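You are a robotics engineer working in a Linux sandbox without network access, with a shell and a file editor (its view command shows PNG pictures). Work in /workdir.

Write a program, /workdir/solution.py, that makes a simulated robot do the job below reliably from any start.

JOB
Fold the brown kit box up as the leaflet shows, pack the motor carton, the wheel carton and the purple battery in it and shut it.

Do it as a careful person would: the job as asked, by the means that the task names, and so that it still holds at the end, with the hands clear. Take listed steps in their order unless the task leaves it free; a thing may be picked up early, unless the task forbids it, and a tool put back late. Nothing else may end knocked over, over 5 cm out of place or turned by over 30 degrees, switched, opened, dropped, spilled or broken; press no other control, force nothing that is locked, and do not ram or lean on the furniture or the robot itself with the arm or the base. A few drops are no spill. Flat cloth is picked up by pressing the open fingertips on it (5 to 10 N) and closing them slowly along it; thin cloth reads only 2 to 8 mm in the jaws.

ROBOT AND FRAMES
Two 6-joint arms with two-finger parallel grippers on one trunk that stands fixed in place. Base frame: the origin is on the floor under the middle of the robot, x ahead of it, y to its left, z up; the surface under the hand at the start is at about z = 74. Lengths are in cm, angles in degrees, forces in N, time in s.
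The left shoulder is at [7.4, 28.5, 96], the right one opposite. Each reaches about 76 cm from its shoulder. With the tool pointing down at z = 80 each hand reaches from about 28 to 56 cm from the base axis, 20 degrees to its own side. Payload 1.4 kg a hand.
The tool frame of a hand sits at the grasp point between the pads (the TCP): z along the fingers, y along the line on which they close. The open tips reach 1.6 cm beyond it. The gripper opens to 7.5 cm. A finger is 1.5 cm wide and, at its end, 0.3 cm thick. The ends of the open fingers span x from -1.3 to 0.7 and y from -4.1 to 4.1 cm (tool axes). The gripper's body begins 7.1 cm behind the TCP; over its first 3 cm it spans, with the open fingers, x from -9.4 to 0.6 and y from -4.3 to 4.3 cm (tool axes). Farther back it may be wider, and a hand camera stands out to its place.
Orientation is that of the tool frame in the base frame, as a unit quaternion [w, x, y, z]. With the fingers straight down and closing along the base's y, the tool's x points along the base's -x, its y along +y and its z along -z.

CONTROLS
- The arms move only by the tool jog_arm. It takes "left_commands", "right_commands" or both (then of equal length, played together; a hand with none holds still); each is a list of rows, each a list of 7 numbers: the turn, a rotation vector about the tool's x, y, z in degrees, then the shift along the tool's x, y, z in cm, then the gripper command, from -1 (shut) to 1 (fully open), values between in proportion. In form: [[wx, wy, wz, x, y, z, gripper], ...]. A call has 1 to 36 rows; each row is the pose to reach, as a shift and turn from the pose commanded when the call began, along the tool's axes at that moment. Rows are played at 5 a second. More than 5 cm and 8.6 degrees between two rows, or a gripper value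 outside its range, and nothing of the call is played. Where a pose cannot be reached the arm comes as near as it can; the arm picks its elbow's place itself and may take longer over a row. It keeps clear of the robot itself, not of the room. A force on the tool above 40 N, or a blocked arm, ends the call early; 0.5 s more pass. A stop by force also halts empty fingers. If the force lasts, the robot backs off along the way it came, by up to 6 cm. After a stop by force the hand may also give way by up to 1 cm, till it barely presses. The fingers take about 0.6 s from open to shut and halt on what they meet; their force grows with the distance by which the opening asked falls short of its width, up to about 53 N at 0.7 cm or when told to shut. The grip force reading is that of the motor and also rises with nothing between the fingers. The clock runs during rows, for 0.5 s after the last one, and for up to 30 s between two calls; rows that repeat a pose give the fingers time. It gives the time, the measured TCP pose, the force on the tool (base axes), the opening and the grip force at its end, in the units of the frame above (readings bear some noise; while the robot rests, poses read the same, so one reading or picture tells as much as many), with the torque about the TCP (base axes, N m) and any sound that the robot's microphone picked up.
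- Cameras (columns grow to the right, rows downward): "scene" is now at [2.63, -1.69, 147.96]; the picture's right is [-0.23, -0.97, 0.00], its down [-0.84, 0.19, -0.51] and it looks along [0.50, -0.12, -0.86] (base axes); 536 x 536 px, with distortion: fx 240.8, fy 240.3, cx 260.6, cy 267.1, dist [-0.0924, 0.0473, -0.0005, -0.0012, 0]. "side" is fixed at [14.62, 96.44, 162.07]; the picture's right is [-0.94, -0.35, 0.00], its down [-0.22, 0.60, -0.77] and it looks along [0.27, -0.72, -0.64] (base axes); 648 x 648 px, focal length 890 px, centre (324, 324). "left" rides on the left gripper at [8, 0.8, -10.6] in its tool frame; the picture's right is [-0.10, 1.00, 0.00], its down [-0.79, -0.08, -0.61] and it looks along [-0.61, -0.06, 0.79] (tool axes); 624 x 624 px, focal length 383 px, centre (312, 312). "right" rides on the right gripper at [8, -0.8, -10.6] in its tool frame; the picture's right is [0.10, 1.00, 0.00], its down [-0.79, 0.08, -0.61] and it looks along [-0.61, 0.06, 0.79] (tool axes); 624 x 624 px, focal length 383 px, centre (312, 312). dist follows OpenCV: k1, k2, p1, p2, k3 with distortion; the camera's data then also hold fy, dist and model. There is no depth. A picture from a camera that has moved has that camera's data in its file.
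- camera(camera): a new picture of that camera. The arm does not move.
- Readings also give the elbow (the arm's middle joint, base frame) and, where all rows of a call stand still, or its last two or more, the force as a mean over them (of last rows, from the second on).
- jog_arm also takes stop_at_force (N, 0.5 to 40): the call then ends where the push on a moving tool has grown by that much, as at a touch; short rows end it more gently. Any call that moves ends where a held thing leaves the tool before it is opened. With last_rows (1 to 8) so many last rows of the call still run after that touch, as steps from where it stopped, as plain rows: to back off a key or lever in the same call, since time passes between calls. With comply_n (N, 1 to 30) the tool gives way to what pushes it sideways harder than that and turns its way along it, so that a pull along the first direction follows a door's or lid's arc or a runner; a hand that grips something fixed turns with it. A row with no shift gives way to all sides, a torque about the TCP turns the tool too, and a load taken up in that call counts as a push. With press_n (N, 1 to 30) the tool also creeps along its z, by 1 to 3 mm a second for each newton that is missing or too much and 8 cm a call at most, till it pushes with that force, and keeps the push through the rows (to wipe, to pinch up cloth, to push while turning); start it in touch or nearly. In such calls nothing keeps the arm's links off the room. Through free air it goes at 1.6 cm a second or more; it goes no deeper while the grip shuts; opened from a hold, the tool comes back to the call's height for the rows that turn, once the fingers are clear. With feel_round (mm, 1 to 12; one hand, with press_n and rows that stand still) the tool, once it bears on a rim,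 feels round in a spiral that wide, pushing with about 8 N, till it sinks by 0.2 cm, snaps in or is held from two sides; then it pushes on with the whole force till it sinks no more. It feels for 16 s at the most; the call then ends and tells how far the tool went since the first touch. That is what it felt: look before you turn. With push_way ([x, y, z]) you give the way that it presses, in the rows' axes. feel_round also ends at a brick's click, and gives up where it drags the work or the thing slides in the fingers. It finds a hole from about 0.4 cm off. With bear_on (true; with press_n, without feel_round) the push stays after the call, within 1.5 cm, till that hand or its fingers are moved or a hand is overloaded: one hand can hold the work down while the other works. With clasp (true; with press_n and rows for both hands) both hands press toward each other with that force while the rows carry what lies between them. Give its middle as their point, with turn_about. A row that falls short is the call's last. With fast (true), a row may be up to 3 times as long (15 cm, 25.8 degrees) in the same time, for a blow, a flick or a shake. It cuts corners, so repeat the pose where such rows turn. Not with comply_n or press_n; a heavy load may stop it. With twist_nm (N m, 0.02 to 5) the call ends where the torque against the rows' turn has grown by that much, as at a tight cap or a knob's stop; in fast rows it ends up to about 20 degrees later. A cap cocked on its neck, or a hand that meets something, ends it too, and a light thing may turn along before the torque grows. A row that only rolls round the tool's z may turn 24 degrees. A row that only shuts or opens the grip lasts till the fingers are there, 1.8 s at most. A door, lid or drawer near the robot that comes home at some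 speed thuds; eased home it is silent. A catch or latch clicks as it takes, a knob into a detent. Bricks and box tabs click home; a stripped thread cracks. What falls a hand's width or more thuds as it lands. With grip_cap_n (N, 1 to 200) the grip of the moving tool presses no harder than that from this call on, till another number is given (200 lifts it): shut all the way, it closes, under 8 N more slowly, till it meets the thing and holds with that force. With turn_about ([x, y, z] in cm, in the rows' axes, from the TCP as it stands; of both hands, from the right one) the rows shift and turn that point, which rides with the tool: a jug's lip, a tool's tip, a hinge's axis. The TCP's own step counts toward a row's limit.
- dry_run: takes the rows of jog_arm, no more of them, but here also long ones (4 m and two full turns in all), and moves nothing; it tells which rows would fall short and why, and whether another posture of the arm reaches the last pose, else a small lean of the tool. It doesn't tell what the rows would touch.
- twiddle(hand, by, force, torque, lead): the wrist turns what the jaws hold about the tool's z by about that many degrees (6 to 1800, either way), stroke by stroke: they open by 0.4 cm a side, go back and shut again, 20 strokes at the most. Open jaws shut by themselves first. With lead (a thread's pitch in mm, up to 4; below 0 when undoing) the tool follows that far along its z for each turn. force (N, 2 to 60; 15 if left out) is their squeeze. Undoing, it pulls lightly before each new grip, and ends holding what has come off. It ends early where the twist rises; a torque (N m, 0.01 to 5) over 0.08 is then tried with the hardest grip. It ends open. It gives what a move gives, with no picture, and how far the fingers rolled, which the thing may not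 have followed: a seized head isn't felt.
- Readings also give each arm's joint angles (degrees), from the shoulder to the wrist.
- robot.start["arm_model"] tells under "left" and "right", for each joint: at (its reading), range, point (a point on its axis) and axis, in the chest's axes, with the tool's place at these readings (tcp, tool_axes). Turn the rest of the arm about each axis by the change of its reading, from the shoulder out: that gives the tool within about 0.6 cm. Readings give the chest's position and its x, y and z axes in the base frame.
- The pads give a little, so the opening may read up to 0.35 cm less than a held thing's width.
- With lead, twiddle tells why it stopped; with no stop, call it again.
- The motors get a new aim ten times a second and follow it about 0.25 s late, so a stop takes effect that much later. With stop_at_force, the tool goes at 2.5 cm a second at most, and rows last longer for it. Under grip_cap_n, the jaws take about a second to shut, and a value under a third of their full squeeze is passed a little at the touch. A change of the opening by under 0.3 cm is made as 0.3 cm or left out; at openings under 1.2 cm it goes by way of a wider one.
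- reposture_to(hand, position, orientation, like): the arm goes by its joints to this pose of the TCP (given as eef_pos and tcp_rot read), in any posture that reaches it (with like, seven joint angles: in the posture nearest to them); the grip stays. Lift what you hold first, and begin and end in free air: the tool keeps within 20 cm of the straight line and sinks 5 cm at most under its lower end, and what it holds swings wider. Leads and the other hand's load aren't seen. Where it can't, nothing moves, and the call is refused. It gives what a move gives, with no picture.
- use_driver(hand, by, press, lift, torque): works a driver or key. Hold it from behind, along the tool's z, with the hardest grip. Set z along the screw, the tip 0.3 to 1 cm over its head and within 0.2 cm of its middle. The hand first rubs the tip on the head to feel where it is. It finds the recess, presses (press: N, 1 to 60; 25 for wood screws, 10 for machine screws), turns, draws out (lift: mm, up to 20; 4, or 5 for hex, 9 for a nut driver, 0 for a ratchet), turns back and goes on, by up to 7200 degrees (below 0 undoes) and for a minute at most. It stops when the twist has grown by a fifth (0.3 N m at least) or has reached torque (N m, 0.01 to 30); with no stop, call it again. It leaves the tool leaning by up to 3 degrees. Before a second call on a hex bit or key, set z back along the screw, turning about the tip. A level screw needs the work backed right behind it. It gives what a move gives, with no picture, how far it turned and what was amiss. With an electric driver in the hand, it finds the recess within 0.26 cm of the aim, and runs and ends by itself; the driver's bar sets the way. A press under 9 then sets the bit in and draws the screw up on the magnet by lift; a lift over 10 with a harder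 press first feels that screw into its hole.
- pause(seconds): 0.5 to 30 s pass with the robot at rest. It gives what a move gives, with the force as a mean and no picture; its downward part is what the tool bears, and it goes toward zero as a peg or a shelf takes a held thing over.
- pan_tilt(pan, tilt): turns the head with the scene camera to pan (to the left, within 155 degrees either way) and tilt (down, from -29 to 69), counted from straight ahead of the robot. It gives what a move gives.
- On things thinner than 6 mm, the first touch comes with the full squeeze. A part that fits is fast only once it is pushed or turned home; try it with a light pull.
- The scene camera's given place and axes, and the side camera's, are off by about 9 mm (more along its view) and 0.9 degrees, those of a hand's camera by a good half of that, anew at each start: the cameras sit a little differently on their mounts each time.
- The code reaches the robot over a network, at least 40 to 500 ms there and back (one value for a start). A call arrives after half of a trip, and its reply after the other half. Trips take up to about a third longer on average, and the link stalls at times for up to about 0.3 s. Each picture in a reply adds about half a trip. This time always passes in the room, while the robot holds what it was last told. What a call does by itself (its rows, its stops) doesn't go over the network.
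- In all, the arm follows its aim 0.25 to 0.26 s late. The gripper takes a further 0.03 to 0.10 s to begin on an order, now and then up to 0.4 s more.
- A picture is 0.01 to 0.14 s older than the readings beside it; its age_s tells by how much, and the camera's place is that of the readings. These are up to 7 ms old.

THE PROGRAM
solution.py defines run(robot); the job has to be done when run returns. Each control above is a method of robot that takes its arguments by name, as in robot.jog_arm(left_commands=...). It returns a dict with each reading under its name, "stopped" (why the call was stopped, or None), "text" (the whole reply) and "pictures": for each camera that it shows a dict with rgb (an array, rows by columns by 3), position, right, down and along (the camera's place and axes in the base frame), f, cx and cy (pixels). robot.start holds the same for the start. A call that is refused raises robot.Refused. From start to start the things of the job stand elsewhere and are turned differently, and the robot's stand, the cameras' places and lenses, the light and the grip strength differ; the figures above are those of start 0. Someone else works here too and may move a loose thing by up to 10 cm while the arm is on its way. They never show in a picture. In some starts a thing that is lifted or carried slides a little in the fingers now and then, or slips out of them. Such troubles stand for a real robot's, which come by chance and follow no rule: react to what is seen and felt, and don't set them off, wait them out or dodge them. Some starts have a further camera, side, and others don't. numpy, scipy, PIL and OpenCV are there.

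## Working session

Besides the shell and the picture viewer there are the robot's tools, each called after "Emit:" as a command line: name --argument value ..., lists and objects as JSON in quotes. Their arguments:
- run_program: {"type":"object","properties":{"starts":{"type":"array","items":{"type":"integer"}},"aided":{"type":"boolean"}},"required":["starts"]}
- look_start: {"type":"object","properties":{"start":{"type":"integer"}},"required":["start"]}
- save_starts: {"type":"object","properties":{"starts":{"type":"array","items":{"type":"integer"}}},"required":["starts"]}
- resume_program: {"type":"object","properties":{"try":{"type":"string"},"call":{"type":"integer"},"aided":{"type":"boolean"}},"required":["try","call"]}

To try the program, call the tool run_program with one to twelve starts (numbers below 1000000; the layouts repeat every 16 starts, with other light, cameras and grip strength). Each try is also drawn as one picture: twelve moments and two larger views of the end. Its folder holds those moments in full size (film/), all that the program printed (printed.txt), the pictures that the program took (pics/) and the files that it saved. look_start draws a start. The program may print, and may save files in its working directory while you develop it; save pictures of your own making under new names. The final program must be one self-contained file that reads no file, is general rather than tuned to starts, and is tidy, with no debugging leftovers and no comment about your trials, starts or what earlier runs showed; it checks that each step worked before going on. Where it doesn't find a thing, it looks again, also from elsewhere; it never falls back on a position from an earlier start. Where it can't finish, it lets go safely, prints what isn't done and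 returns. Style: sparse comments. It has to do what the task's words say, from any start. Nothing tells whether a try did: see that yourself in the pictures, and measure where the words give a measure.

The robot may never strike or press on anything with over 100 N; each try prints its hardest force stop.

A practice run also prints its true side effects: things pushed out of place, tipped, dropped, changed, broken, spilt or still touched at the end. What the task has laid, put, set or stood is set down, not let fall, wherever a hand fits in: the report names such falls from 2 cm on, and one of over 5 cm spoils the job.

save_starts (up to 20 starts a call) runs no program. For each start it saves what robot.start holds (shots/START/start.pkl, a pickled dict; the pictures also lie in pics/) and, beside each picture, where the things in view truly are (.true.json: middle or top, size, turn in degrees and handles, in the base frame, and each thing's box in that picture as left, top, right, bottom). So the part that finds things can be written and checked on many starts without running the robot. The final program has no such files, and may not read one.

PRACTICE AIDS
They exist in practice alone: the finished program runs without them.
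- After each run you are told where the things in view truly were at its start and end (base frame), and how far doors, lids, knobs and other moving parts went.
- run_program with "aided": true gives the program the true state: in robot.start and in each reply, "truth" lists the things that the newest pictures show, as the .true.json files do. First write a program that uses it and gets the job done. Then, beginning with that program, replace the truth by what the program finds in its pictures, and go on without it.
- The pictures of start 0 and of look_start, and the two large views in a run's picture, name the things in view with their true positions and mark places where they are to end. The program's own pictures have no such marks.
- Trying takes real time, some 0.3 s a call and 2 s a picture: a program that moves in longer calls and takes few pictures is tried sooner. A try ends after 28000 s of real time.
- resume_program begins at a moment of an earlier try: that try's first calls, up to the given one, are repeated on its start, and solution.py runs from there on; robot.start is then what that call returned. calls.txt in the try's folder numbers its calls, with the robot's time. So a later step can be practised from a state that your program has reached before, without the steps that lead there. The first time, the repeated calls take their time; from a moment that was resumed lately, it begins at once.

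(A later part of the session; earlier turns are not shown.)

```bash
cd /workdir; ls; ls dev tmp | head -100; wc -l dev/*.py | tail -80
```

```text
dev
mk.py
o.sh
pics
runs
shots
show.sh
solution.py
start0
tmp
dev:
an1.py
an2.py
base.py
base0.py
body.py
calls.py
coll.py
debug.py
e1.py
e10.py
e11.py
e12.py
e13.py
e14.py
e15.py
e16.py
e17.py
e18.py
e19.py
e2.py
e20.py
e21.py
e22.py
e23.py
e24.py
e25.py
e26.py
e27.py
e28.py
e29.py
e3.py
e30.py
e31.py
e32.py
e33.py
e34.py
e35.py
e36.py
e37.py
e38.py
e39.py
e4.py
e40.py
e41.py
e42.py
e43.py
e44.py
e45.py
e46.py
e47.py
e48.py
e49.py
e5.py
e50.py
e51.py
e52.py
e53.py
e54.py
e6.py
e7.py
e8.py
e9.py
geo.py
job.py
kin.py
kin_test.py
lib.py
look.py
main.py
mock.py
model.py
mont.py
pack.py
see.py
sight.py

tmp:
a.png
all_scene.png
all_side.png
b.png
b1.py
blk.py
blk2.py
blk3.py
c1.py
c2.py
c3.py
c4.py
col.pkl
cp_cal.pkl
cps.pkl
crop.py
ev.py
f1.pkl
f1.py
f2.py
g1.pkl
g1.py
    17 dev/an1.py
    23 dev/an2.py
   154 dev/base.py
    61 dev/base0.py
   258 dev/body.py
    12 dev/calls.py
    22 dev/coll.py
   172 dev/debug.py
    25 dev/e1.py
    25 dev/e10.py
    29 dev/e11.py
    17 dev/e12.py
     2 dev/e13.py
    34 dev/e14.py
    38 dev/e15.py
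    34 dev/e16.py
    13 dev/e17.py
    40 dev/e18.py
    49 dev/e19.py
    23 dev/e2.py
    51 dev/e20.py
    52 dev/e21.py
    52 dev/e22.py
    41 dev/e23.py
    46 dev/e24.py
    48 dev/e25.py
    59 dev/e26.py
    64 dev/e27.py
    59 dev/e28.py
    51 dev/e29.py
    18 dev/e3.py
    26 dev/e30.py
    62 dev/e31.py
    19 dev/e32.py
     6 dev/e33.py
     6 dev/e34.py
    24 dev/e35.py
    10 dev/e36.py
    17 dev/e37.py
    10 dev/e38.py
    11 dev/e39.py
    34 dev/e4.py
     4 dev/e40.py
     5 dev/e41.py
    17 dev/e42.py
     3 dev/e43.py
     5 dev/e44.py
     3 dev/e45.py
     8 dev/e46.py
     9 dev/e47.py
     6 dev/e48.py
     5 dev/e49.py
    33 dev/e5.py
     5 dev/e50.py
     7 dev/e51.py
     4 dev/e52.py
    12 dev/e53.py
     3 dev/e54.py
    33 dev/e6.py
    26 dev/e7.py
    28 dev/e8.py
    34 dev/e9.py
    21 dev/geo.py
   523 dev/job.py
   102 dev/kin.py
    18 dev/kin_test.py
    40 dev/lib.py
   134 dev/look.py
    93 dev/main.py
    60 dev/mock.py
    84 dev/model.py
    16 dev/mont.py
    51 dev/pack.py
   166 dev/see.py
   237 dev/sight.py
  3609 total
```

```bash
cd /workdir; cat dev/body.py
```

```text
TABLE = 74.0
OPEN = 7.5
TIP = V(0, 0, 1.6)
SLACK = V(0.26, 1.25, 0.76, 0.71, 0.70, 0.63)  # degrees that friction keeps each joint short of its command
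STIFF = V(80, 80, 80, 10, 10, 10)  # N m per radian
BULK = V(2, 3, 4.5, 3.5, 3.7, 4, 5, 3.5)
STAND = V(16, 89.3)  # front and top of the plate that the arms stand on
FLEX = 0.1  # share of a joint's give under load that its reading does not show


class Trouble(Exception):
    pass


class Aim:
    """A true pose of the tool, given by the place p of its point `at`, with the opening and the force to exert there."""
    def __init__(s, p, R, gap=0.0, F=(0, 0, 0), at=TIP):
        s.p, s.R, s.gap, s.F, s.at = np.array(p, float), R, gap, np.array(F, float), np.array(at, float)

    @property
    def tcp(s):
        return s.p - s.R @ s.at

    def but(s, **changes):
        return Aim(**{**vars(s), **changes})

    def on(s, at):
        return s.but(p=s.tcp + s.R @ at, at=at)

    def shifted(s, *d):
        return s.but(p=s.p + np.ravel(d))

    def eased(s, shift=0.0):
        return s.but(p=s.p + shift, F=np.zeros(3))

    def about(s, point, axis, degrees):
        turn = rot(axis, degrees)
        return s.but(p=point + turn @ (s.p - point), R=turn @ s.R)

    def towards(s, other, t):
        mix = lambda a, b: a + (b - a) * t
        return Aim(mix(s.p, other.p), s.R @ turned(rotvec(s.R.T @ other.R) * t), mix(s.gap, other.gap), mix(s.F, other.F), mix(s.at, other.at))


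class Arm:
    """One arm, with the measured errors of its joints and of its camera's mount."""
    def __init__(s, name, reading):
        s.name = name
        s.offset, s.mount, s.blind, s.table = np.zeros(6), np.zeros(6), False, None
        s.slack, s.sag, s.lags = SLACK.copy(), np.zeros(6), []
        s.read(reading)
        s.rest()

    def read(s, reading):
        s.q = ik(s.name, np.array(reading[s.name + '_eef_pos'], float), quat_R(reading[s.name + '_tcp_rot']))
        s.gap = reading[s.name + '_finger_gap']

    def rest(s):
        s.sent, s.way, s.unsure = s.q, np.zeros(6), True
        s.aim = Aim(*fk(s.name, s.q + s.offset), s.gap, at=np.zeros(3)).on(TIP)

    def strain(s):
        """Degrees by which the load keeps each joint from its command."""
        return s.sent + s.sag - s.q - s.way * s.slack

    def pose(s):
        return fk(s.name, s.q + s.offset - FLEX * s.strain())

    def place(s, at=None):
        p, R = s.pose()
        return p + R @ (s.aim.at if at is None else at)

    def joints(s, aim):
        q = ik(s.name, aim.tcp, aim.R)
        return None if q is None else q - s.offset

    def room(s, aim):
        """Degrees left to the nearest joint limit."""
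        q = s.joints(aim)
        return -99.0 if q is None else min((q - LIMITS[:, 0]).min(), (LIMITS[:, 1] - q).min())

    def free(s, aim, room=6):
        """Whether the aim is well within reach, with camera and wrist clear of the robot's own stand and of the leaflet."""
        if s.room(aim) <= room:
            return False
        balls = s.bulk(aim)
        gaps = np.linalg.norm(np.maximum(balls[:, ::2] - STAND, 0), axis=1)
        if s.table:
            gaps = np.minimum(gaps, s.table.before_leaflet(balls))
        return (gaps - BULK > room / 4).all()

    def bulk(s, aim):
        """The middles of balls with the radii BULK that stand for fingers, camera, gripper, wrist and forearm."""
        p, axes, (_, elbow, bend, wrist, R) = fk(s.name, s.joints(aim), True)
        hand = p + np.array([(-1.5, 0, -3), (8, 0, -11), (-4.4, 0, -9), (-4.4, 0, -13)]) @ axes.T
        return np.vstack([hand, wrist, wrist + 5.5 * R[:, 2], bend, 0.7 * bend + 0.3 * elbow])

    def reachable(s, aim, room=4):
        """The aim, with the fingers tipped outward, upright or inward as far as the arm needs it."""
        axes = np.cross(aim.p - (6, 30 * SIDE[s.name], 0), Z), np.cross(Z, aim.R[:, 2]) + 1e-6, Y
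        for tip, axis in itertools.product(range(25), axes):
            tipped = aim.but(R=rot(axis, tip) @ aim.R)
            if s.free(tipped, room):
                return tipped
        return aim

    def levers(s, q, at):
        J = jacobian(s.name, q + s.offset)
        return 0.573 * J[:3].T + np.cross(J[3:].T, fk(s.name, q + s.offset)[1] @ at / 100)

    def commands(s, aims):
        """Joint commands that reach the aims against friction and press with their force."""
        before, way, out = s.joints(s.aim), s.way, []
        for aim in (s.reachable(a, 1.5) for a in aims):
            if s.room(aim) < 1.0:
                raise Trouble(f'the {s.name} hand cannot reach {aim.p.round(1)}')
            q = s.joints(aim)
            way, before = np.clip(way + (q - before) / 0.15, -1, 1), q
            push = np.degrees(s.levers(q, aim.at) @ aim.F / STIFF) * (1 + FLEX) if aim.F.any() else 0
            out.append((np.clip(q + way * s.slack - s.sag + push, LIMITS[:, 0] + 0.3, LIMITS[:, 1] - 0.3), way, aim))
        return out

    def learn(s):
        """Refits friction and sag from where the arm has come to rest in free air."""
        s.lags.append((s.way, s.q - s.sent + s.way * SLACK))
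        way, lag = map(np.array, zip(*s.lags[-30:]))
        for j in range(6):
            A = np.c_[-way[:, j], np.ones(len(way))] * (abs(way[:, j, None]) > 0.9)
            more, s.sag[j] = np.linalg.solve(A.T @ A + np.diag([0.7, 1.5]), A.T @ lag[:, j])
            s.slack[j] = SLACK[j] + more

    def force(s):
        """The force exerted at the aim's point, from the joints' springs less their friction."""
        torque = STIFF * np.radians(s.strain())
        w = 1 / (STIFF * np.radians(s.slack))
        return np.linalg.lstsq(s.levers(s.q, s.aim.at) * w[:, None], torque * w, rcond=None)[0]

    def camera(s, q, eye, offset=None, mount=None):
        p, R = fk(s.name, q + (s.offset if offset is None else offset))
        mount = s.mount if mount is None else mount
        return p + R @ (eye[0] + mount[:3]), R @ turned(mount[3:]) @ eye[1]


class Body:
    def __init__(s, robot):
        s.robot, s.head = robot, None
        s.arm = {h: Arm(h, robot.start) for h in HANDS}

    def use(s, table):
        for arm in s.arm.values():
            arm.table = table
        return table

    def call(s, control, **arguments):
        try:
            reply = getattr(s.robot, control)(**arguments)
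        except s.robot.Refused as why:
            raise Trouble(f'{control} was refused: {why}')
        for arm in s.arm.values():
            if arm.name + '_eef_pos' in reply:
                arm.read(reply)
        return reply

    def settle(s, hand, aim):
        """Goes to the aim through free air, and so learns the commanded pose anew."""
        arm = s.arm[hand]
        before, arm.sent = arm.q, arm.joints(aim)
        p, R = fk(hand, arm.sent)
        s.call('reposture_to', hand=hand, position=p.tolist(), orientation=R_quat(R))
        arm.way, arm.unsure = np.clip((arm.sent - before) / SLACK, -1, 1), False
        arm.aim = Aim(*arm.pose(), arm.aim.gap, at=np.zeros(3)).on(TIP)

    def recover(s, hands=HANDS):
        """Draws the hands back from whatever they touch."""
        hands = [h for h in hands if s.arm[h].unsure or s.arm[h].aim.p[2] < TABLE + 19.5]
        rows = {h + '_commands': [[0, 0, 0, 0, 0, -back, min(s.arm[h].gap + 1.5, OPEN) / 3.75 - 1] for back in (0, 0, 2, 4, 6)] for h in hands}
        if rows:
            s.call('jog_arm', **rows, grip_cap_n=200)
        for h in hands:
            arm = s.arm[h]
            arm.rest()
            s.settle(h, arm.reachable(arm.aim.shifted(0, 2 * SIDE[h], 5)))

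    def go(s, step=2.0, turn=4.5, rows=1, hold=0, by_joints=False, **options):
        """Moves the named hands together through an aim or a list of aims each."""
        goals = {h: options.pop(h) for h in HANDS if h in options}
        goals = {h: [s.arm[h].aim, *map(s.arm[h].reachable, g if isinstance(g, list) else [g])] for h, g in goals.items()}
        paths = {h: [] for h in goals}
        for k in range(max(map(len, goals.values())) - 1):
            legs = {h: (g[min(k, len(g) - 1)], g[min(k + 1, len(g) - 1)]) for h, g in goals.items()}
            n = max(max(np.linalg.norm(b.tcp - a.tcp) / step, np.linalg.norm(rotvec(a.R.T @ b.R)) / turn,
                        np.linalg.norm(b.F - a.F) / 2.5, rows) for a, b in legs.values())
            for h, (a, b) in legs.items():
                shares = np.linspace(0, 1, math.ceil(n) + 1)[1:]
                if by_joints:
                    q0, q1 = ik(h, a.tcp, a.R), ik(h, b.tcp, b.R)
                    if q1 is None:
                        raise Trouble(f'the {h} hand cannot reach {b.p.round(1)}')
                    paths[h] += [Aim(*fk(h, q0 + (q1 - q0) * t), b.gap, at=np.zeros(3)).on(b.at) for t in shares]
                else:
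                    paths[h] += [a.towards(b, t) for t in shares]
        return s.play({h: p + p[-1:] * hold for h, p in paths.items()}, **options)

    def play(s, paths, carrying=False, **options):
        """Plays the aims row by row. Card sliding between the fingers ends a call, but only counts as a loss when carrying."""
        hands = list(paths)
        now, plan = [(s.arm[h].sent,) for h in hands], []
        for k, row in enumerate(zip(*[s.arm[h].commands(paths[h]) for h in hands])):
            poses = [(fk(h, a[0]), fk(h, b[0])) for h, a, b in zip(hands, now, row)]
            n = math.ceil(max(max(np.linalg.norm(a[0] - b[0]) / 4.6, np.linalg.norm(rotvec(a[1].T @ b[1])) / 8.0, 1) for a, b in poses))
            plan += [(k, [(a[0] + (b[0] - a[0]) * (i + 1) / n, *b[1:]) for a, b in zip(now, row)]) for i in range(n)]
            now = row
        size = math.ceil(len(plan) / math.ceil(len(plan) / 36))
        for first in range(0, len(plan), size):
            numbers, part = zip(*plan[first:first + size])
            commands = {}
            for k, h in enumerate(hands):
                p0, R0 = fk(h, s.arm[h].sent)
                rows = [(*fk(h, row[k][0]), row[k][2].gap) for row in part]
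                commands[h + '_commands'] = [[*rotvec(R0.T @ R).tolist(), *(R0.T @ (p - p0)).tolist(), float(np.clip(gap / 3.75 - 1, -1, 1))]
                                             for p, R, gap in rows]
            reply = s.call('jog_arm', **commands, **options)
            for h, last in zip(hands, part[-1]):
                s.arm[h].sent, s.arm[h].way, s.arm[h].aim = last
            if reply['stopped'] or 'out of reach' in reply['text']:
                paths = {h: paths.get(h, [arm.aim] * len(paths[hands[0]])) for h, arm in s.arm.items()}
                for arm in s.arm.values():
                    arm.rest()
                row = re.search(r'row (\d+)', reply['stopped'] or '')
                if carrying or not row or 'left the tool' not in reply['stopped']:
                    raise Trouble(reply['stopped'] or 'a move fell short')
                done = numbers[min(int(row.group(1)), len(part)) - 1]
                return s.play({h: p[done + 1:] or p[-1:] for h, p in paths.items()}, **options)
        return reply

    def swing(s, **goals):
        s.go(step=3.0, turn=5.5, hold=2, by_joints=True, **goals)
        for h in goals:
            arm = s.arm[h]
            if arm.unsure or abs(arm.strain()).max() > 2:
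                s.settle(h, arm.aim)
            else:
                arm.learn()

    def view(s, camera):
        view = cardish(View(s.call('camera', camera=camera)['pictures'][camera]))
        view.arm = s.arm.get(camera)
        if view.arm:
            view.q = view.arm.q
            p, R = fk(camera, view.q)
            view.eye = R.T @ (view.p - p), R.T @ view.R
            view.p, view.R = view.arm.camera(view.q, view.eye)
            view.free *= ~np.array(view.arm.blind)
        elif s.head:
            view.p, view.R = s.head
        return view
```

```bash
cd /workdir; cat dev/job.py
```

```text
OTHER = {'left': 'right', 'right': 'left'}
WORKER = {'left': 'right', 'right': 'left'}  # the hand that folds each side wall
P = {}  #DEV
MOMENT = 22.0  # N cm at which a long crease yields
LOCKED = {'front wall': 89.5, 'wall top': 84.2, 'inner wall': 95.5, 'left side': 91, 'right side': 91, 'left front ear': 89.6, 'right front ear': 89.6}
sin, cos = lambda a: math.sin(math.radians(a)), lambda a: math.cos(math.radians(a))


class Crease:
    """A crease in the box's frame at a place along it, with the way out along the flat panel and the way it folds."""
    def __init__(s, box, name, along, length):
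        parent, hinge, _ = PANELS[name]
        R, t = frames(box.angles)[parent]
        n = V(*hinge[2:], 0)
        s.o = R @ (V(hinge[0], hinge[1], CARD / 2) + abs(np.cross(n, Z)) * along) + t
        s.n, s.up, s.length, s.name = R @ n, R @ Z, length, name
        s.t = np.cross(s.n, s.up)

    def way(s, angle):
        return s.n * cos(angle) + s.up * sin(angle)

    def at(s, angle, radius=None):
        """A point on the outer face of the panel, folded that far."""
        return s.o + s.way(angle) * (radius or s.length) - s.way(angle + 90) * CARD / 2


def leaning(hand, degrees, out=0):
    """The fingers lean away from the other hand and close across the box."""
    return tool(V(math.tan(math.radians(out)), -SIDE[hand] * math.tan(math.radians(degrees)), -1), SIDE[hand] * Y)


def overlook(box, hand, x=-7):
    """A place above the box from which the hand's camera looks along it."""
    height = max(TABLE + 20, box.top() + 7) if hand == 'left' else TABLE + 20
    return Aim((box.place[0] + x, box.place[1] + 17 * SIDE[hand] + 2, height), tool(V(0.1, 0, -1), V(x / 50, SIDE[hand], 0)), OPEN)


def home(body, box, hands, x=-7):
    low = {h: body.arm[h].aim.eased() for h in hands if body.arm[h].aim.p[2] < TABLE + 9}
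    if low:
        body.go(**{h: aim.shifted(0, 3 * SIDE[h], TABLE + 10 - aim.p[2]) for h, aim in low.items()})
    body.swing(**{h: overlook(box, h, x) for h in hands})


def drag(body, box, table, goal):
    """Slides the blank under a fingertip of each hand, a limited way towards the goal."""
    middle = lambda place: V(*Box(*place).at(0, 7.4, 0)[:2], place[2])
    here, way = middle(box.place), middle(goal) - middle(box.place)
    way[2] = (way[2] + 180) % 360 - 180
    way[2] = np.clip(way[2], -36, 36)
    span = np.abs(np.array([(12, 20), (8, 26.5)]) @ [abs(cos(here[2] + way[2])), abs(sin(here[2] + way[2]))]).max()
    if span > 21:
        way[0] = np.clip(table.things[abs(table.things[:, 1] - here[1]) < 14, 0].min(initial=80) - 30, table.edge + 8, 42) - here[0]
    way[:2] *= min(1, 12 / max(np.linalg.norm(way[:2]), 1))
    stages = [Box(*(m[:2] - rot(Z, m[2])[:2, 1] * 7.4), m[2]) for m in (here + way * t for t in np.linspace(0, 1, 5))]
    spots = [(u, v) for u in (-4, 0, 4) for v in (-6, 0, 6, 12, 18, 24)]
    spots += [(u, v) for u in (-11.5, 11.5) for v in (-4, 4) if abs(box.place[2]) > 45]
    choices = {}
    for h in HANDS:
        R = tool(V(0.15, -0.3 * SIDE[h], -1), -X)
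        tracks = [[Aim(b.at(*spot, CARD), R) for b in stages] for spot in spots]
        choices[h] = [t for t in tracks if all(a.p[0] > table.edge + 2 and body.arm[h].free(body.arm[h].reachable(a, 7)) for a in t[::2])]
    merit = lambda pair: min(24, *(a.p[1] - b.p[1] for a, b in zip(*pair))) + 0.2 * min(20, *(body.arm[h].room(a) for h, t in zip(HANDS, pair) for a in t[::4]))
    pair = max(itertools.product(*choices.values()), key=merit, default=None)
    if pair is None:
        raise Trouble('the blank is out of reach')
    paths = {}
    for h, track in zip(HANDS, pair):
        a, b = track[0], track[-1]
        pull = 7 * (0.5 * (b.p - a.p) / max(np.linalg.norm(b.p - a.p), 1) - Z)
        paths[h] = [a.shifted(7 * Z), a, a.but(F=-7 * Z), *(t.but(F=pull) for t in track), b.but(F=pull), b.but(F=-7 * Z), b, b.shifted(4 * Z)]
    body.swing(**{h: p[0] for h, p in paths.items()})
    body.go(**{h: p[1:-2] for h, p in paths.items()}, step=1)
    box.move(*stages[-1].place)
    state(body, box, 'dragged', *HANDS)  #DEV
    body.go(**{h: p[-2:] for h, p in paths.items()}, step=1)


def holder(box, hand, u, v, lean=40, turn=0, gap=4.0):
    """The aim that sets a hand on the card and presses it down lightly."""
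    return box.aim((u, v, CARD), rot(Z, turn) @ leaning(hand, lean), gap, -9 * Z, V(0.6, 0, 1.6))


def push(body, hand, aims, hold, press=18, **options):
    """One hand goes through the aims while the other holds the card down against it; both end with a light load."""
    held = [hold.but(F=-press * Z - a.F * (0.6, 0.6, 0)) for a in aims[:-1]]
    body.go(**{hand: aims, OTHER[hand]: held + [hold]}, **options)


def land(body, hand, aims, hold):
    """Brings one hand down through the aims and sets the other on the card."""
    body.swing(**{hand: aims[0].eased(5 * Z), OTHER[hand]: hold.eased(5 * Z)})
    body.go(**{hand: aims, OTHER[hand]: [hold.eased(), hold]}, step=1.2)


def leave(body, rise=6):
    body.go(**{h: [a.aim.eased(), a.aim.eased(rise * Z)] for h, a in body.arm.items()}, step=1.5)


def start_far_side(body, box, along=2.9):
    """Starts the far wall's crease by pushing on the edge of its back ear: bent up, the ear is a lever."""
    c, gap = Crease(box, 'right side', 8.33, 4.55), 5.0
    R = rot(c.t, -8) @ leaning('left', 32)
    pad = V(0.6, np.sign(R[:, 1] @ c.n) * gap / 2, 1.6)

    def aim(wall, ear, inward, across, below=0.0):
        edge = c.at(wall) + along * (Y * cos(ear) + c.way(wall + 90) * sin(ear))
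        return box.aim(edge - below * Z, R, gap, c.way(wall + 90) * across - c.way(wall) * inward, pad)
    hold = holder(box, 'right', -6.5, 7.3 + along, 35, -40)
    out = box.R @ c.n
    beside = aim(0, 0, 0, -2).shifted(0.6 * out)
    engage = [aim(0, 0, 4, -4)] + [aim(0, 0, 8, -5)] * 3 + [aim(0, 0, 8, -1)]
    land(body, 'left', [beside.eased(Z), beside], hold)
    state(body, box, 'landed', 'left')  #DEV
    if box.angles['right back ear'] < 12:
        push(body, 'left', engage + [aim(3, 7, 7, 1), aim(8, 24, 6, 2), aim(10, 50, 5, 2), aim(10, 50, 0, 0).shifted(Z)], hold, step=0.7)
        state(body, box, 'ear', 'left')  #DEV
        body.go(left=[aim(10, 50, 0, 0).shifted(2 * out + Z), beside.eased(Z + 0.3 * out), beside], step=1.2)
        state(body, box, 'again', 'left')  #DEV
    sweep = [aim(wall, ear, 9.5, 2.2, 0.5) for wall, ear in ((6, 20), (12, 32), (20, 42), (30, 45), (45, 45), (45, 45))]
    push(body, 'left', engage + sweep + [aim(35, 45, 0, 0).shifted(out)], hold, step=0.6)
    state(body, box, 'start', 'left')  #DEV
    body.go(left=aim(25, 45, 0, 0).shifted(2.5 * out))
    leave(body)
    box.angles.update({'right side': 16, 'right back ear': 18})


def raise_side(body, box, side, top=115, most=11):
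    """Sweeps a started side wall up with a pad against its edge, and on with the fingertip on its face."""
    hand, name = WORKER[side], side + ' side'
    s = SIDE[hand]
    c = Crease(box, name, 2.5 * s, 4.8)
    first = box.angles[name]
    depth = min(c.at(first)[2], 1.3)

    def aim(a):
        gap = np.interp(a, (20, 45, 70), (6, 3.2, 2.4))
        R = rot(c.t, -4 if s > 0 else -12) @ leaning(hand, 32, np.interp(a, (20, 60), (8, 16)) if s > 0 else 0)
        slope = min(np.interp(a - first, (0, 12), (-25 if first < 16 else -5, 14)), max(90 - a, -62))
        force = c.way(180 - slope) * (min(MOMENT / 4.8 / sin(min(a + 10, 90)), 8) if a < 90 else np.interp(a, (90, 110, 130, 160), (6, 7, 11, most)))
        tip = c.at(a) - Z * np.interp(a, (40, 90), (depth, 1.3)) if a < 90 else c.at(a, 3.5)
        return box.aim(tip, R, gap, force, V(0.6, np.sign(R[:, 1] @ c.n) * gap / 2, 1.6))
    hold = holder(box, OTHER[hand], -5 * s, -2.2 * s, 38, -25 if s > 0 else -5)
    beside = aim(first).eased(0.7 * box.R @ c.n)
    land(body, hand, [beside.shifted(Z), beside], hold)
    angles = np.r_[first, first, np.arange(first, 45, 4), np.arange(max(first + 5, 50), top, 10), top, top, top]
    push(body, hand, [aim(a) for a in angles] + [aim(top - 15).eased()], hold, step=0.9)
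    state(body, box, 'sweep', hand)  #DEV
    body.go(**{hand: [aim(a).eased() for a in np.linspace(top - 15, 0.55 * top - 8, 4)]})
    leave(body)
    box.angles[name] = 0.52 * top


def wall_grip(box, side, angle, v=7.9, lean=22, tilt=0.0):
    """The left hand shut on a side wall, with the floor tilted up about the near crease."""
    wall, near = Crease(box, side + ' side', v, 4.8), Crease(box, 'left side', v, 4.8)
    foot = near.o + rot(wall.t, tilt) @ (wall.o - near.o)
    return box.aim(foot + wall.way(angle) * 2.3, rot(wall.t, angle - 90) @ leaning('left', lean), 0, -2 * Z, V(0.6, 0, 1.6))


def take_wall(body, box, side, angle, **where):
    grip, out = wall_grip(box, side, angle, **where), 4.8 * cos(box.angles[side + ' side'])
    around = grip.eased((out / 2 - 2.3 * cos(angle) - 0.2) * box.R @ Crease(box, side + ' side', 0, 0).n).but(gap=abs(out) + 3.5)
    body.swing(left=around.shifted(6 * Z))
    body.go(left=around, step=1)
    body.go(left=grip.but(gap=1.6), rows=6)
    for _ in range(4):
        body.go(left=grip, hold=2)
        if body.arm['left'].gap < 0.4:
            break
    state(body, box, 'pinched', 'left')  #DEV
    if not pinching(body, 'left'):
        raise Trouble(f'the {side} side was missed')
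    return grip


def let_go(body, hand, gap=3.0):
    aim = body.arm[hand].aim.eased()
    body.go(**{hand: [aim, aim.but(gap=gap), aim.but(gap=gap), aim.but(gap=gap).shifted(-6 * aim.R[:, 2])]}, rows=2)


def pinching(body, hand):
    return 0.1 < body.arm[hand].gap < 0.5


def start_near_side(body, box, tilt=70):
    """Holds the near wall on the table and swings the rest of the blank up about its crease."""
    hold = box.aim((-10.9, -3, CARD), leaning('right', 20, 12), 0, -15 * Z, V(0.6, 0, 1.6))
    take_wall(body, box, 'right', 90)
    body.swing(right=hold.eased(5 * Z))
    body.go(right=[hold.eased(), hold.but(F=-9 * Z)], step=1.2)
    swing = [wall_grip(box, 'right', 90 + t / 3, tilt=t).eased() for t in np.linspace(0, tilt, 8)]
    body.go(left=swing, right=hold, hold=4)
    state(body, box, 'tilted', *HANDS)  #DEV
    body.go(left=swing[:2:-1], right=hold)
    body.go(right=[hold.eased(), hold.eased(V(-2, -3, 5))], step=1.2)
    body.go(left=swing[2::-1])
    state(body, box, 'down', *HANDS)  #DEV
    let_go(body, 'left')
    box.angles.update({'left side': 30, 'right side': 62})


def press_side(body, box, side):
    """Pushes a side wall over and presses it down, so that it springs back to upright."""
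    hand = WORKER[side]
    s = SIDE[hand]
    c = Crease(box, side + ' side', 2 * s, 4.8)
    R = tool(V(0.0 if s > 0 else 0.3, -s * 0.35, -1), s * Y)

    def aim(a, force=0.0, slope=0.0):
        return box.aim(c.at(a, 3.7) - 0.3 * c.way(a + 90), R, 0, c.way(180 + slope) * force * (1 + 0.15 * box.repeats), TIP)
    hold = holder(box, OTHER[hand], -4 * s, -6 * s, 38, 0)
    first = box.angles[side + ' side']
    beside = aim(first).shifted(1.5 * box.R @ c.n)
    land(body, hand, [beside.shifted(2 * Z), beside], hold)
    over = [aim(a, np.interp(a, (first, 95, 125), (1, 8, 10)), np.interp(a, (60, 125), (0, 12))) for a in np.r_[np.arange(first, 125, 10), 125, 125, 125]]
    down = [aim(*row) for row in [(135, 12, 35), (150, 15, 48)] + [(165, 18, 55)] * 4 + [(155, 4, 55)]]
    push(body, hand, over + down, hold, step=0.7)
    state(body, box, 'over', hand)  #DEV
    body.go(**{hand: [aim(a) for a in (130, 110, 90, 72)]})
    leave(body)
    box.angles[side + ' side'] = 90


def swing_ear(body, box, name, top=168):
    """Swings an ear in over the floor with a shut hand, well past square so that it stays there."""
    hand = 'right' if 'front' in name else 'left'
    first = box.angles[name]
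    c = Crease(box, name, 0, 4.2)
    c.o = c.o + c.t * (2.0 - c.o[2]) / c.t[2]
    R = leaning(hand, 31)

    def aim(a, push=1.5, clear=0.0):
        towards = c.way(a + 90)
        reach = max((R @ V(x, y, 0)) @ towards for x in (0.6, -1.6) for y in (0.6, -0.6))
        return box.aim(c.at(a) - towards * (reach + clear), R, 0, towards * push, V(0, 0, 1.6))
    beside = aim(first, 0, 2.0)
    body.swing(**{hand: beside.shifted(7 * Z)})
    body.go(**{hand: beside}, step=1.2)
    body.go(**{hand: [aim(a) for a in np.r_[np.arange(first, top, 12), top, top, top]]}, step=1.2)
    state(body, box, 'ear', hand)  #DEV
    body.go(**{hand: [aim(a, 0) for a in np.linspace(top, 75, 5)] + [aim(75, 0).shifted(7 * Z)]}, step=1.5)
    box.angles[name] = 90


def fold_front_ear(body, box, side):
    take_wall(body, box, side, 82, v=5.5, lean=32)
    swing_ear(body, box.folded({side + ' side': 82}), side + ' front ear')
    body.go(left=wall_grip(box, side, 94, v=5.5, lean=32), hold=2)
    let_go(body, 'left')
    box.angles.update({side + ' side': 88, side + ' front ear': 90})


def start_front(body, box, tilt=38):
    """Holds the front wall on the table and swings the rest of the box up about its crease."""
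    hold = box.aim((2, -12.0, CARD), leaning('right', 36, 6), 0, -13 * Z, V(0.6, 0, 1.6))
    grip = take_wall(body, box, 'right', 90, v=5.5, lean=36)
    body.swing(right=hold.eased(8 * Z))
    body.go(right=[hold.eased(), hold.but(F=-9 * Z)], step=1.2)
    swing = [grip.eased().about(box.at(0, -8.65, 0), box.R @ X, t) for t in np.linspace(0, tilt, 6)]
    body.go(left=swing, right=hold, hold=3)
    state(body, box, 'tilted', *HANDS)  #DEV
    body.go(left=swing[:2:-1], right=hold)
    body.go(right=[hold.eased(), hold.eased(V(0, -5, 8))], step=1.2)
    body.go(left=swing[2::-1] + [grip])
    state(body, box, 'down', *HANDS)  #DEV
    let_go(body, 'left')
    box.angles['front wall'] = 18


def on_flap(box, wall, top, inner, radius, force=0.0, slope=None, room=None, lean=20):
    """The right hand's inner fingertip on the inner wall; with room, the outer one stands that far from the front wall."""
    c = Crease(box.folded({'front wall': wall, 'wall top': top}), 'inner wall', 0, 4.45)
    front, total = Crease(box, 'front wall', 0, 4.8), wall + top + inner
    R = rot(X, lean) @ tool(V(0.04, 0, -1), -X)
    across = R[:, 1] * np.sign(R[1, 1])
    facing = inner + max(80 - total, 0)
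    tip = c.at(inner) - (4.45 - radius) * c.way(facing)
    normal = front.way(wall + 90)
    gap = 0.0 if room is None else np.clip(((tip - front.at(wall)) @ normal + room) / (across @ normal), 0, OPEN)
    along = c.way(facing + 90) if slope is None else Y * cos(slope) + Z * sin(slope)
    return box.aim(tip, R, gap, along * force, V(-0.2, np.sign(R[1, 1]) * (gap / 2 + 0.3 * (total < 160)), 1.6))


def roll_front(body, box):
    """Pushes the front wall upright, rolls the inner wall over the ears, and squeezes the two till the tabs click."""
    wall, top, inner = (box.angles[n] for n in ('front wall', 'wall top', 'inner wall'))
    hold = holder(box, 'left', 0, 3, 38, 0)
    beside = on_flap(box, wall, top, inner, 2.7).shifted(-2 * box.R @ Y)
    land(body, 'right', [beside.eased(2 * Z), beside], hold)
    up = [on_flap(box, a, top + 3, inner + 3, 2.3, 3, room=np.interp(a, (35, 85), (0, 5)) if a > 35 else None) for a in np.arange(wall, 86, 10)]
    over = [on_flap(box, 91, a, 8, 2.2, 4.5, -a * 1.05, 4.6 - a / 25) for a in (10, 25, 40, 55) if a > top]
    down = [on_flap(box, 91, *row) for row in (
        (70, 9, 2.3, 5.5, -72, 1.8), (85, 10, 2.4, 6.5, -80, 0.9), (92, 22, 2.6, 7, -80, 0.3), (94, 32, 2.8, 7, -75, 0.1, 15),
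        (96, 42, 3.3, 6, -70, 0, 8), (96, 52, 4.2, 5, -70, 0, 3))]
    push(body, 'right', up + over + down + down[-1:] * 2, hold, step=0.6)
    shut = box.aim((0, -8.3, 0.5), tool(V(0.04, 0, -1), -X), 0, V(0, 0, -2), V(-0.2, 0, 1.6))
    body.go(right=shut.shifted(0.9 * box.R @ Y).but(gap=2.8, F=-4 * Z), rows=3, hold=2)
    state(body, box, 'low', 'right')  #DEV
    body.go(right=shut, rows=4, hold=3)
    state(body, box, 'shut', 'right')  #DEV
    body.go(right=shut.but(F=-14 * Z), hold=4, grip_cap_n=6)
    state(body, box, 'seat', 'right')  #DEV
    body.go(right=[shut.eased(), shut.eased().but(gap=OPEN), shut.eased(11 * Z).but(gap=OPEN)], rows=3, grip_cap_n=200)
    leave(body)
    box.angles.update(LOCKED)


def box_grip(box):
    return box.aim((1, -8.3, 1.2), tool(V(0.36, 0, -1), -X), 0, -3 * Z, V(-0.2, 0, 1.6))


def holding(body, box):
    arm = body.arm['right']
    return 0.55 < arm.gap < 1.35 and np.linalg.norm(arm.place(TIP) - box_grip(box).p) < 3.5


def take_box(body, box):
    """The right hand shuts on the doubled front wall, to hold the box and to move it."""
    grip = box_grip(box)
    body.swing(right=grip.eased(7 * Z).but(gap=4))
    body.go(right=grip.eased().but(gap=4), step=1.2)
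    body.go(right=grip, hold=4, grip_cap_n=200)
    state(body, box, 'taken', 'right')  #DEV
    if not holding(body, box):
        raise Trouble('the front wall was missed')


def release_box(body, box):
    slide(body, box, *box.place)
    let_go(body, 'right', 4)


def fold_back_ear(body, box, side):
    swing_ear(body, box, side + ' back ear')


def flap_grip(box, angles, slant=38):
    """The left hand shut on the lid's flap, from its free edge."""
    box = box.folded(angles)
    c = Crease(box, 'lid flap', 0, 3.95)
    way = c.way(box.angles['lid flap'])
    return box.aim(c.o + 1.3 * way, tool(X * sin(slant) - way * cos(slant), -X), 0, (0, 0, 0), V(-0.2, 0, 1.6))


def slope(box):
    return box.angles['back wall'] + box.angles['lid']


def take_flap(body, box):
    """Tips the box forward as far as it takes to get the lid off the table, and shuts the left hand on the flap."""
    slide(body, box, *box.place, max(33 - slope(box), 0))
    first = flap_grip(box, {'back wall': box.angles['back wall'] - box.tilt / 12})
    body.swing(left=first.shifted(-5 * first.R[:, 2] + 6 * Z).but(gap=OPEN))
    body.go(left=[first.shifted(-5 * first.R[:, 2]).but(gap=OPEN), first.but(gap=OPEN)], step=1.2)
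    body.go(left=first, rows=5, hold=3)
    state(body, box, 'pinched', *HANDS)  #DEV
    if not pinching(body, 'left'):
        raise Trouble('the flap was missed')


def lead_flap(body, box, path, **options):
    """Both hands go through rows of tilt, back wall, lid and flap angles and a pull."""
    boxes = [box.moved(*box.place, row[0]) for row in path]
    pulls = [flap_grip(b, dict(zip(('back wall', 'lid', 'lid flap'), row[1:4]))).but(F=b.R @ V(0, -1, 3) * row[4]) for b, row in zip(boxes, path)]
    body.go(left=pulls, right=[box_grip(b) for b in boxes], **options)
    box.move(*box.place, path[-1][0])


def raise_back(body, box):
    take_flap(body, box)
    rows = (0.6, 16, 9, 0, 0), (0.25, 30, 18, 0, 0), (0, 42, 26, 0, 0), (0, 58, 30, -5, 0.5), (0, 78, 34, -14, 1)
    lead_flap(body, box, [(box.tilt * share, *row) for share, *row in rows], hold=2)
    state(body, box, 'up', *HANDS)  #DEV
    lead_flap(body, box, [(0, 56, 28, 0, 0), (0, 38, 10, 0, 0)])
    let_go(body, 'left', 5)
    box.angles.update({'back wall': 38, 'lid': 5, 'lid flap': 0})


def fold_flap(body, box, top=152):
    """Folds the flap far over, with the lid lowered as the wrist needs it."""
    take_flap(body, box)
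    first, last = V(box.tilt, *(box.angles[n] for n in ('back wall', 'lid', 'lid flap'))), V(0, 5, 3, top)
    path = [first + (last - first) * V(*[np.interp(t, (0.2, 0.85), (0, 1))] * 3, t) for t in np.linspace(0, 1, 11)]
    lead_flap(body, box, [(*row, 0) for row in path], hold=6)
    state(body, box, 'flap', *HANDS)  #DEV
    lead_flap(body, box, [(0, 5, 3, a, 0) for a in np.linspace(top, 90, 4)])
    let_go(body, 'left', 4)
    box.angles.update({'back wall': 6, 'lid': 2, 'lid flap': 70})


def slide(body, box, *goal):
    """Moves the box that the right hand holds over the table; the goal may include a tilt."""
    here, there = V(*box.place, box.tilt), V(*goal, 0)[:4]
    body.go(right=[box_grip(box.moved(*(here + (there - here) * t))) for t in np.linspace(0, 1, 6)[1:]], hold=2)
    box.move(*there)


def wing_grip(box, side, angle, slant=18):
    """The left hand shut on a wing of the lid, from its upper end."""
    c, up = Crease(box, side + ' lid wing', 25.8, 3.95), frames(box.angles)['lid'][0] @ Y
    return box.aim(c.o + 2.3 * c.way(angle), tool(-up * cos(slant) - c.way(angle) * sin(slant), -c.way(angle)), 0, (0, 0, 0), V(0.6, 0, 1.6))


def wing_pose(body, box, table):
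    """The place and tilt of the box at which the left wrist can roll both wings, with the lid clear of the robot's stand."""
    arm, best = body.arm['left'], None
    for x, y, yaw in itertools.product(range(36, 46, 2), range(6, 17, 2), (40, 46, 52)):
        there = box.moved(x, y, yaw, max(58 - slope(box), 0))
        if table.gap(there.place, (-11, -13), (11, 10)) > 0 and there.at(0, -8.8, 0)[0] > table.edge + 9:
            grips = [wing_grip(there, side, a) for side in HANDS for a in (35, 90, 150)]
            grips += [grip.shifted(-5 * grip.R[:, 2]) for grip in grips[::3]]
            merit = min(arm.room(grip) - 20 * (not arm.free(grip)) for grip in grips)
            if best is None or merit > best[0]:
                best = merit, x, y, yaw, there.tilt
    if best is None:
        raise Trouble('there is no room to turn the box')
    print('wing pose', best)  #DEV
    return V(*best[1:])


def fold_wing(body, box, side, top=156):
    """Shuts the left hand on a wing and rolls the wrist."""
    arm, name = body.arm['left'], side + ' lid wing'
    for first in np.arange(box.angles[name], 70, 5):
        around = wing_grip(box, side, box.angles[name]).but(R=wing_grip(box, side, first).R, gap=5)
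        if arm.free(wing_grip(box, side, first)) and arm.free(around.shifted(-5 * around.R[:, 2])):
            break
    body.swing(left=around.shifted(-5 * around.R[:, 2]))
    body.go(left=around, step=1.2)
    body.go(left=wing_grip(box, side, first), rows=5, hold=3)
    state(body, box, f'pinched {first:.0f}', 'left')  #DEV
    if not pinching(body, 'left'):
        raise Trouble(f'the {name} was missed')
    body.go(left=[wing_grip(box, side, a) for a in np.linspace(first, top, 12)], hold=3)
    state(body, box, 'wing', 'left')  #DEV
    body.go(left=[wing_grip(box, side, a) for a in np.linspace(top, 92, 5)])
    let_go(body, 'left', 4)
    box.angles[name] = 82


def press_wing(body, box, side):
    """One fingertip pins the lid to the table, and the shutting jaws draw the other over the wing and press it flat."""
    inward = X * SIDE[side]

    def aim(gap, down=0.0, share=0.0):
        lean = np.interp(gap, (1.8, 3.5), (14, 23))
        R = tool(-inward * sin(lean) - Z * cos(lean), Y)
        lid, place = frames({n: box.angles[n] * share for n in ('back wall', 'lid')})['lid']
        return box.aim(lid @ (V(0, 22.5, CARD) - 3.6 * inward) + place, R, gap, -down * Z, V(0, np.sign(R[:, 1] @ inward) * gap / 2, 1.6))
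    body.swing(left=aim(OPEN, 0, 1).shifted(8 * Z))
    body.go(left=[aim(OPEN, 0, share) for share in (1, 0.5, 0)] + [aim(OPEN, 10)], step=1.2, hold=1)
    over = [aim(gap, np.interp(gap, (1.5, 6), (23, 14))) for gap in np.arange(7, 1.7, -0.4)]
    body.go(left=over + over[-1:] * 5 + [aim(1.8, 12)])
    state(body, box, 'pressed', 'left')  #DEV
    body.go(left=[aim(gap, 10) for gap in (3, 4, 5, 6, OPEN)] + [aim(OPEN), aim(OPEN).shifted(9 * Z)])
    box.angles.update({side + ' lid wing': 96, 'back wall': 1, 'lid': 1})


def on_lid(box, back, lid, radius, force=0.0, ahead=0.0):
    """The left hand's shut fingertips on the outside of the lid."""
    c = Crease(box.folded({'back wall': back}), 'lid', 0, radius)
    lean = np.interp(box.tilt + back + lid, (50, 100, 180), (58, 48, 25)) + box.tilt
    R = rot(X, -lean) @ tool(V(0.5, 0, -1), -X)
    return box.aim(c.at(lid) - 0.3 * c.way(lid + 90), R, 0, force * c.way(lid + 90) - ahead * Y, V(-0.2, 0, 1.6))


def behind_lid(body, box):
    behind = on_lid(box, box.angles['back wall'] - 10, box.angles['lid'], 14)
    away = rot(Z, box.place[2]) @ Y
    body.swing(left=behind.shifted(7 * away + 12 * Z))
    body.go(left=[behind.shifted(7 * away + 2 * Z), behind])


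def leave_lid(body, box):
    aim, away = body.arm['left'].aim.eased(), rot(Z, box.place[2]) @ Y
    body.go(left=[aim.shifted(7 * away + 2 * Z), aim.shifted(7 * away + 12 * Z)])


def lift_lid(body, box):
    """Tips the box to get a finger under the lid, and pushes back wall and lid up with it."""
    tilt = max(35 - slope(box), 0)
    slide(body, box, *box.place, tilt)
    behind_lid(body, box)
    rows = (tilt * 0.7, 10, 5, 14, 0.5), (tilt * 0.35, 24, 12, 14, 1), (0, 38, 18, 14, 1), (0, 62, 24, 12, 1.5), (0, 78, 25, 11, 2), (0, 90, 26, 10, 2)
    body.go(left=[on_lid(box.moved(*box.place, t), *row) for t, *row in rows], right=[box_grip(box.moved(*box.place, row[0])) for row in rows], hold=2)
    box.move(*box.place)
    state(body, box, 'up', *HANDS)  #DEV
    body.go(left=[on_lid(box, *row) for row in ((78, 20, 10), (56, 12, 12), (30, 4, 14))])
    leave_lid(body, box)
    box.angles.update({'back wall': 38, 'lid': 6})


def shoehorn(box, lean=35, gap=2.1):
    """The right hand astride the front wall: the outer finger is a stop for the box, the back of the inner one leads the flap in."""
    R = rot(X, lean) @ tool(V(0.3, 0, -1), -X)
    return box.aim((1, -8.9, 4.2), R, gap, Y, V(-0.2, -np.sign(R[1, 1]) * gap / 2, 1.6))


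def shut_lid(body, box):
    """Pushes the lid over from behind, by short moves so as to notice a jam."""
    back, lid, left = box.angles['back wall'], box.angles['lid'], body.arm['left']
    horn = shoehorn(box)
    body.swing(right=horn.eased(box.R @ V(0, -3, 6)))
    body.go(right=[horn.eased(box.R @ V(0, -1, 0.5)), horn.eased()], step=1)
    behind_lid(body, box)
    up = [on_lid(box, *row) for row in ((back + 8, lid + 6, 13.5, 1), (62, 24, 12, 1.5), (78, 26, 9, 2.5), (90, 28, 6.5, 3.5)) if row[0] > back]
    body.go(left=up, right=horn, step=1.2, hold=2)
    for angles, slack in (((35, 42, 48), 0.7), ((56, 62), 1.3), ((69, 75), 1.9)):
        body.go(left=[on_lid(box, 90, a, 6.5, 4, 1.5) for a in angles], step=0.7, hold=2)
        state(body, box, 'down', *HANDS)  #DEV
        if left.place()[2] - left.aim.p[2] > slack:
            body.go(left=[on_lid(box, *row) for row in ((90, 28, 6.5), (70, 20, 9), (45, 10, 13))])
            leave_lid(body, box)
            box.angles.update({'back wall': 42, 'lid': 14})
            return
    body.go(right=horn.eased(-2.2 * horn.R[:, 2]), rows=3)
    body.go(left=on_lid(box, 90, 90, 6.5, 10, 1.5), hold=3)
    state(body, box, 'pressed', *HANDS)  #DEV
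    body.go(left=[on_lid(box, 90, 90, 6.5), on_lid(box, 90, 90, 6.5).shifted(10 * Z)], right=horn.eased(-8 * horn.R[:, 2]), step=1)
    box.angles.update({'back wall': 88, 'lid': 92, 'lid flap': 87})
```

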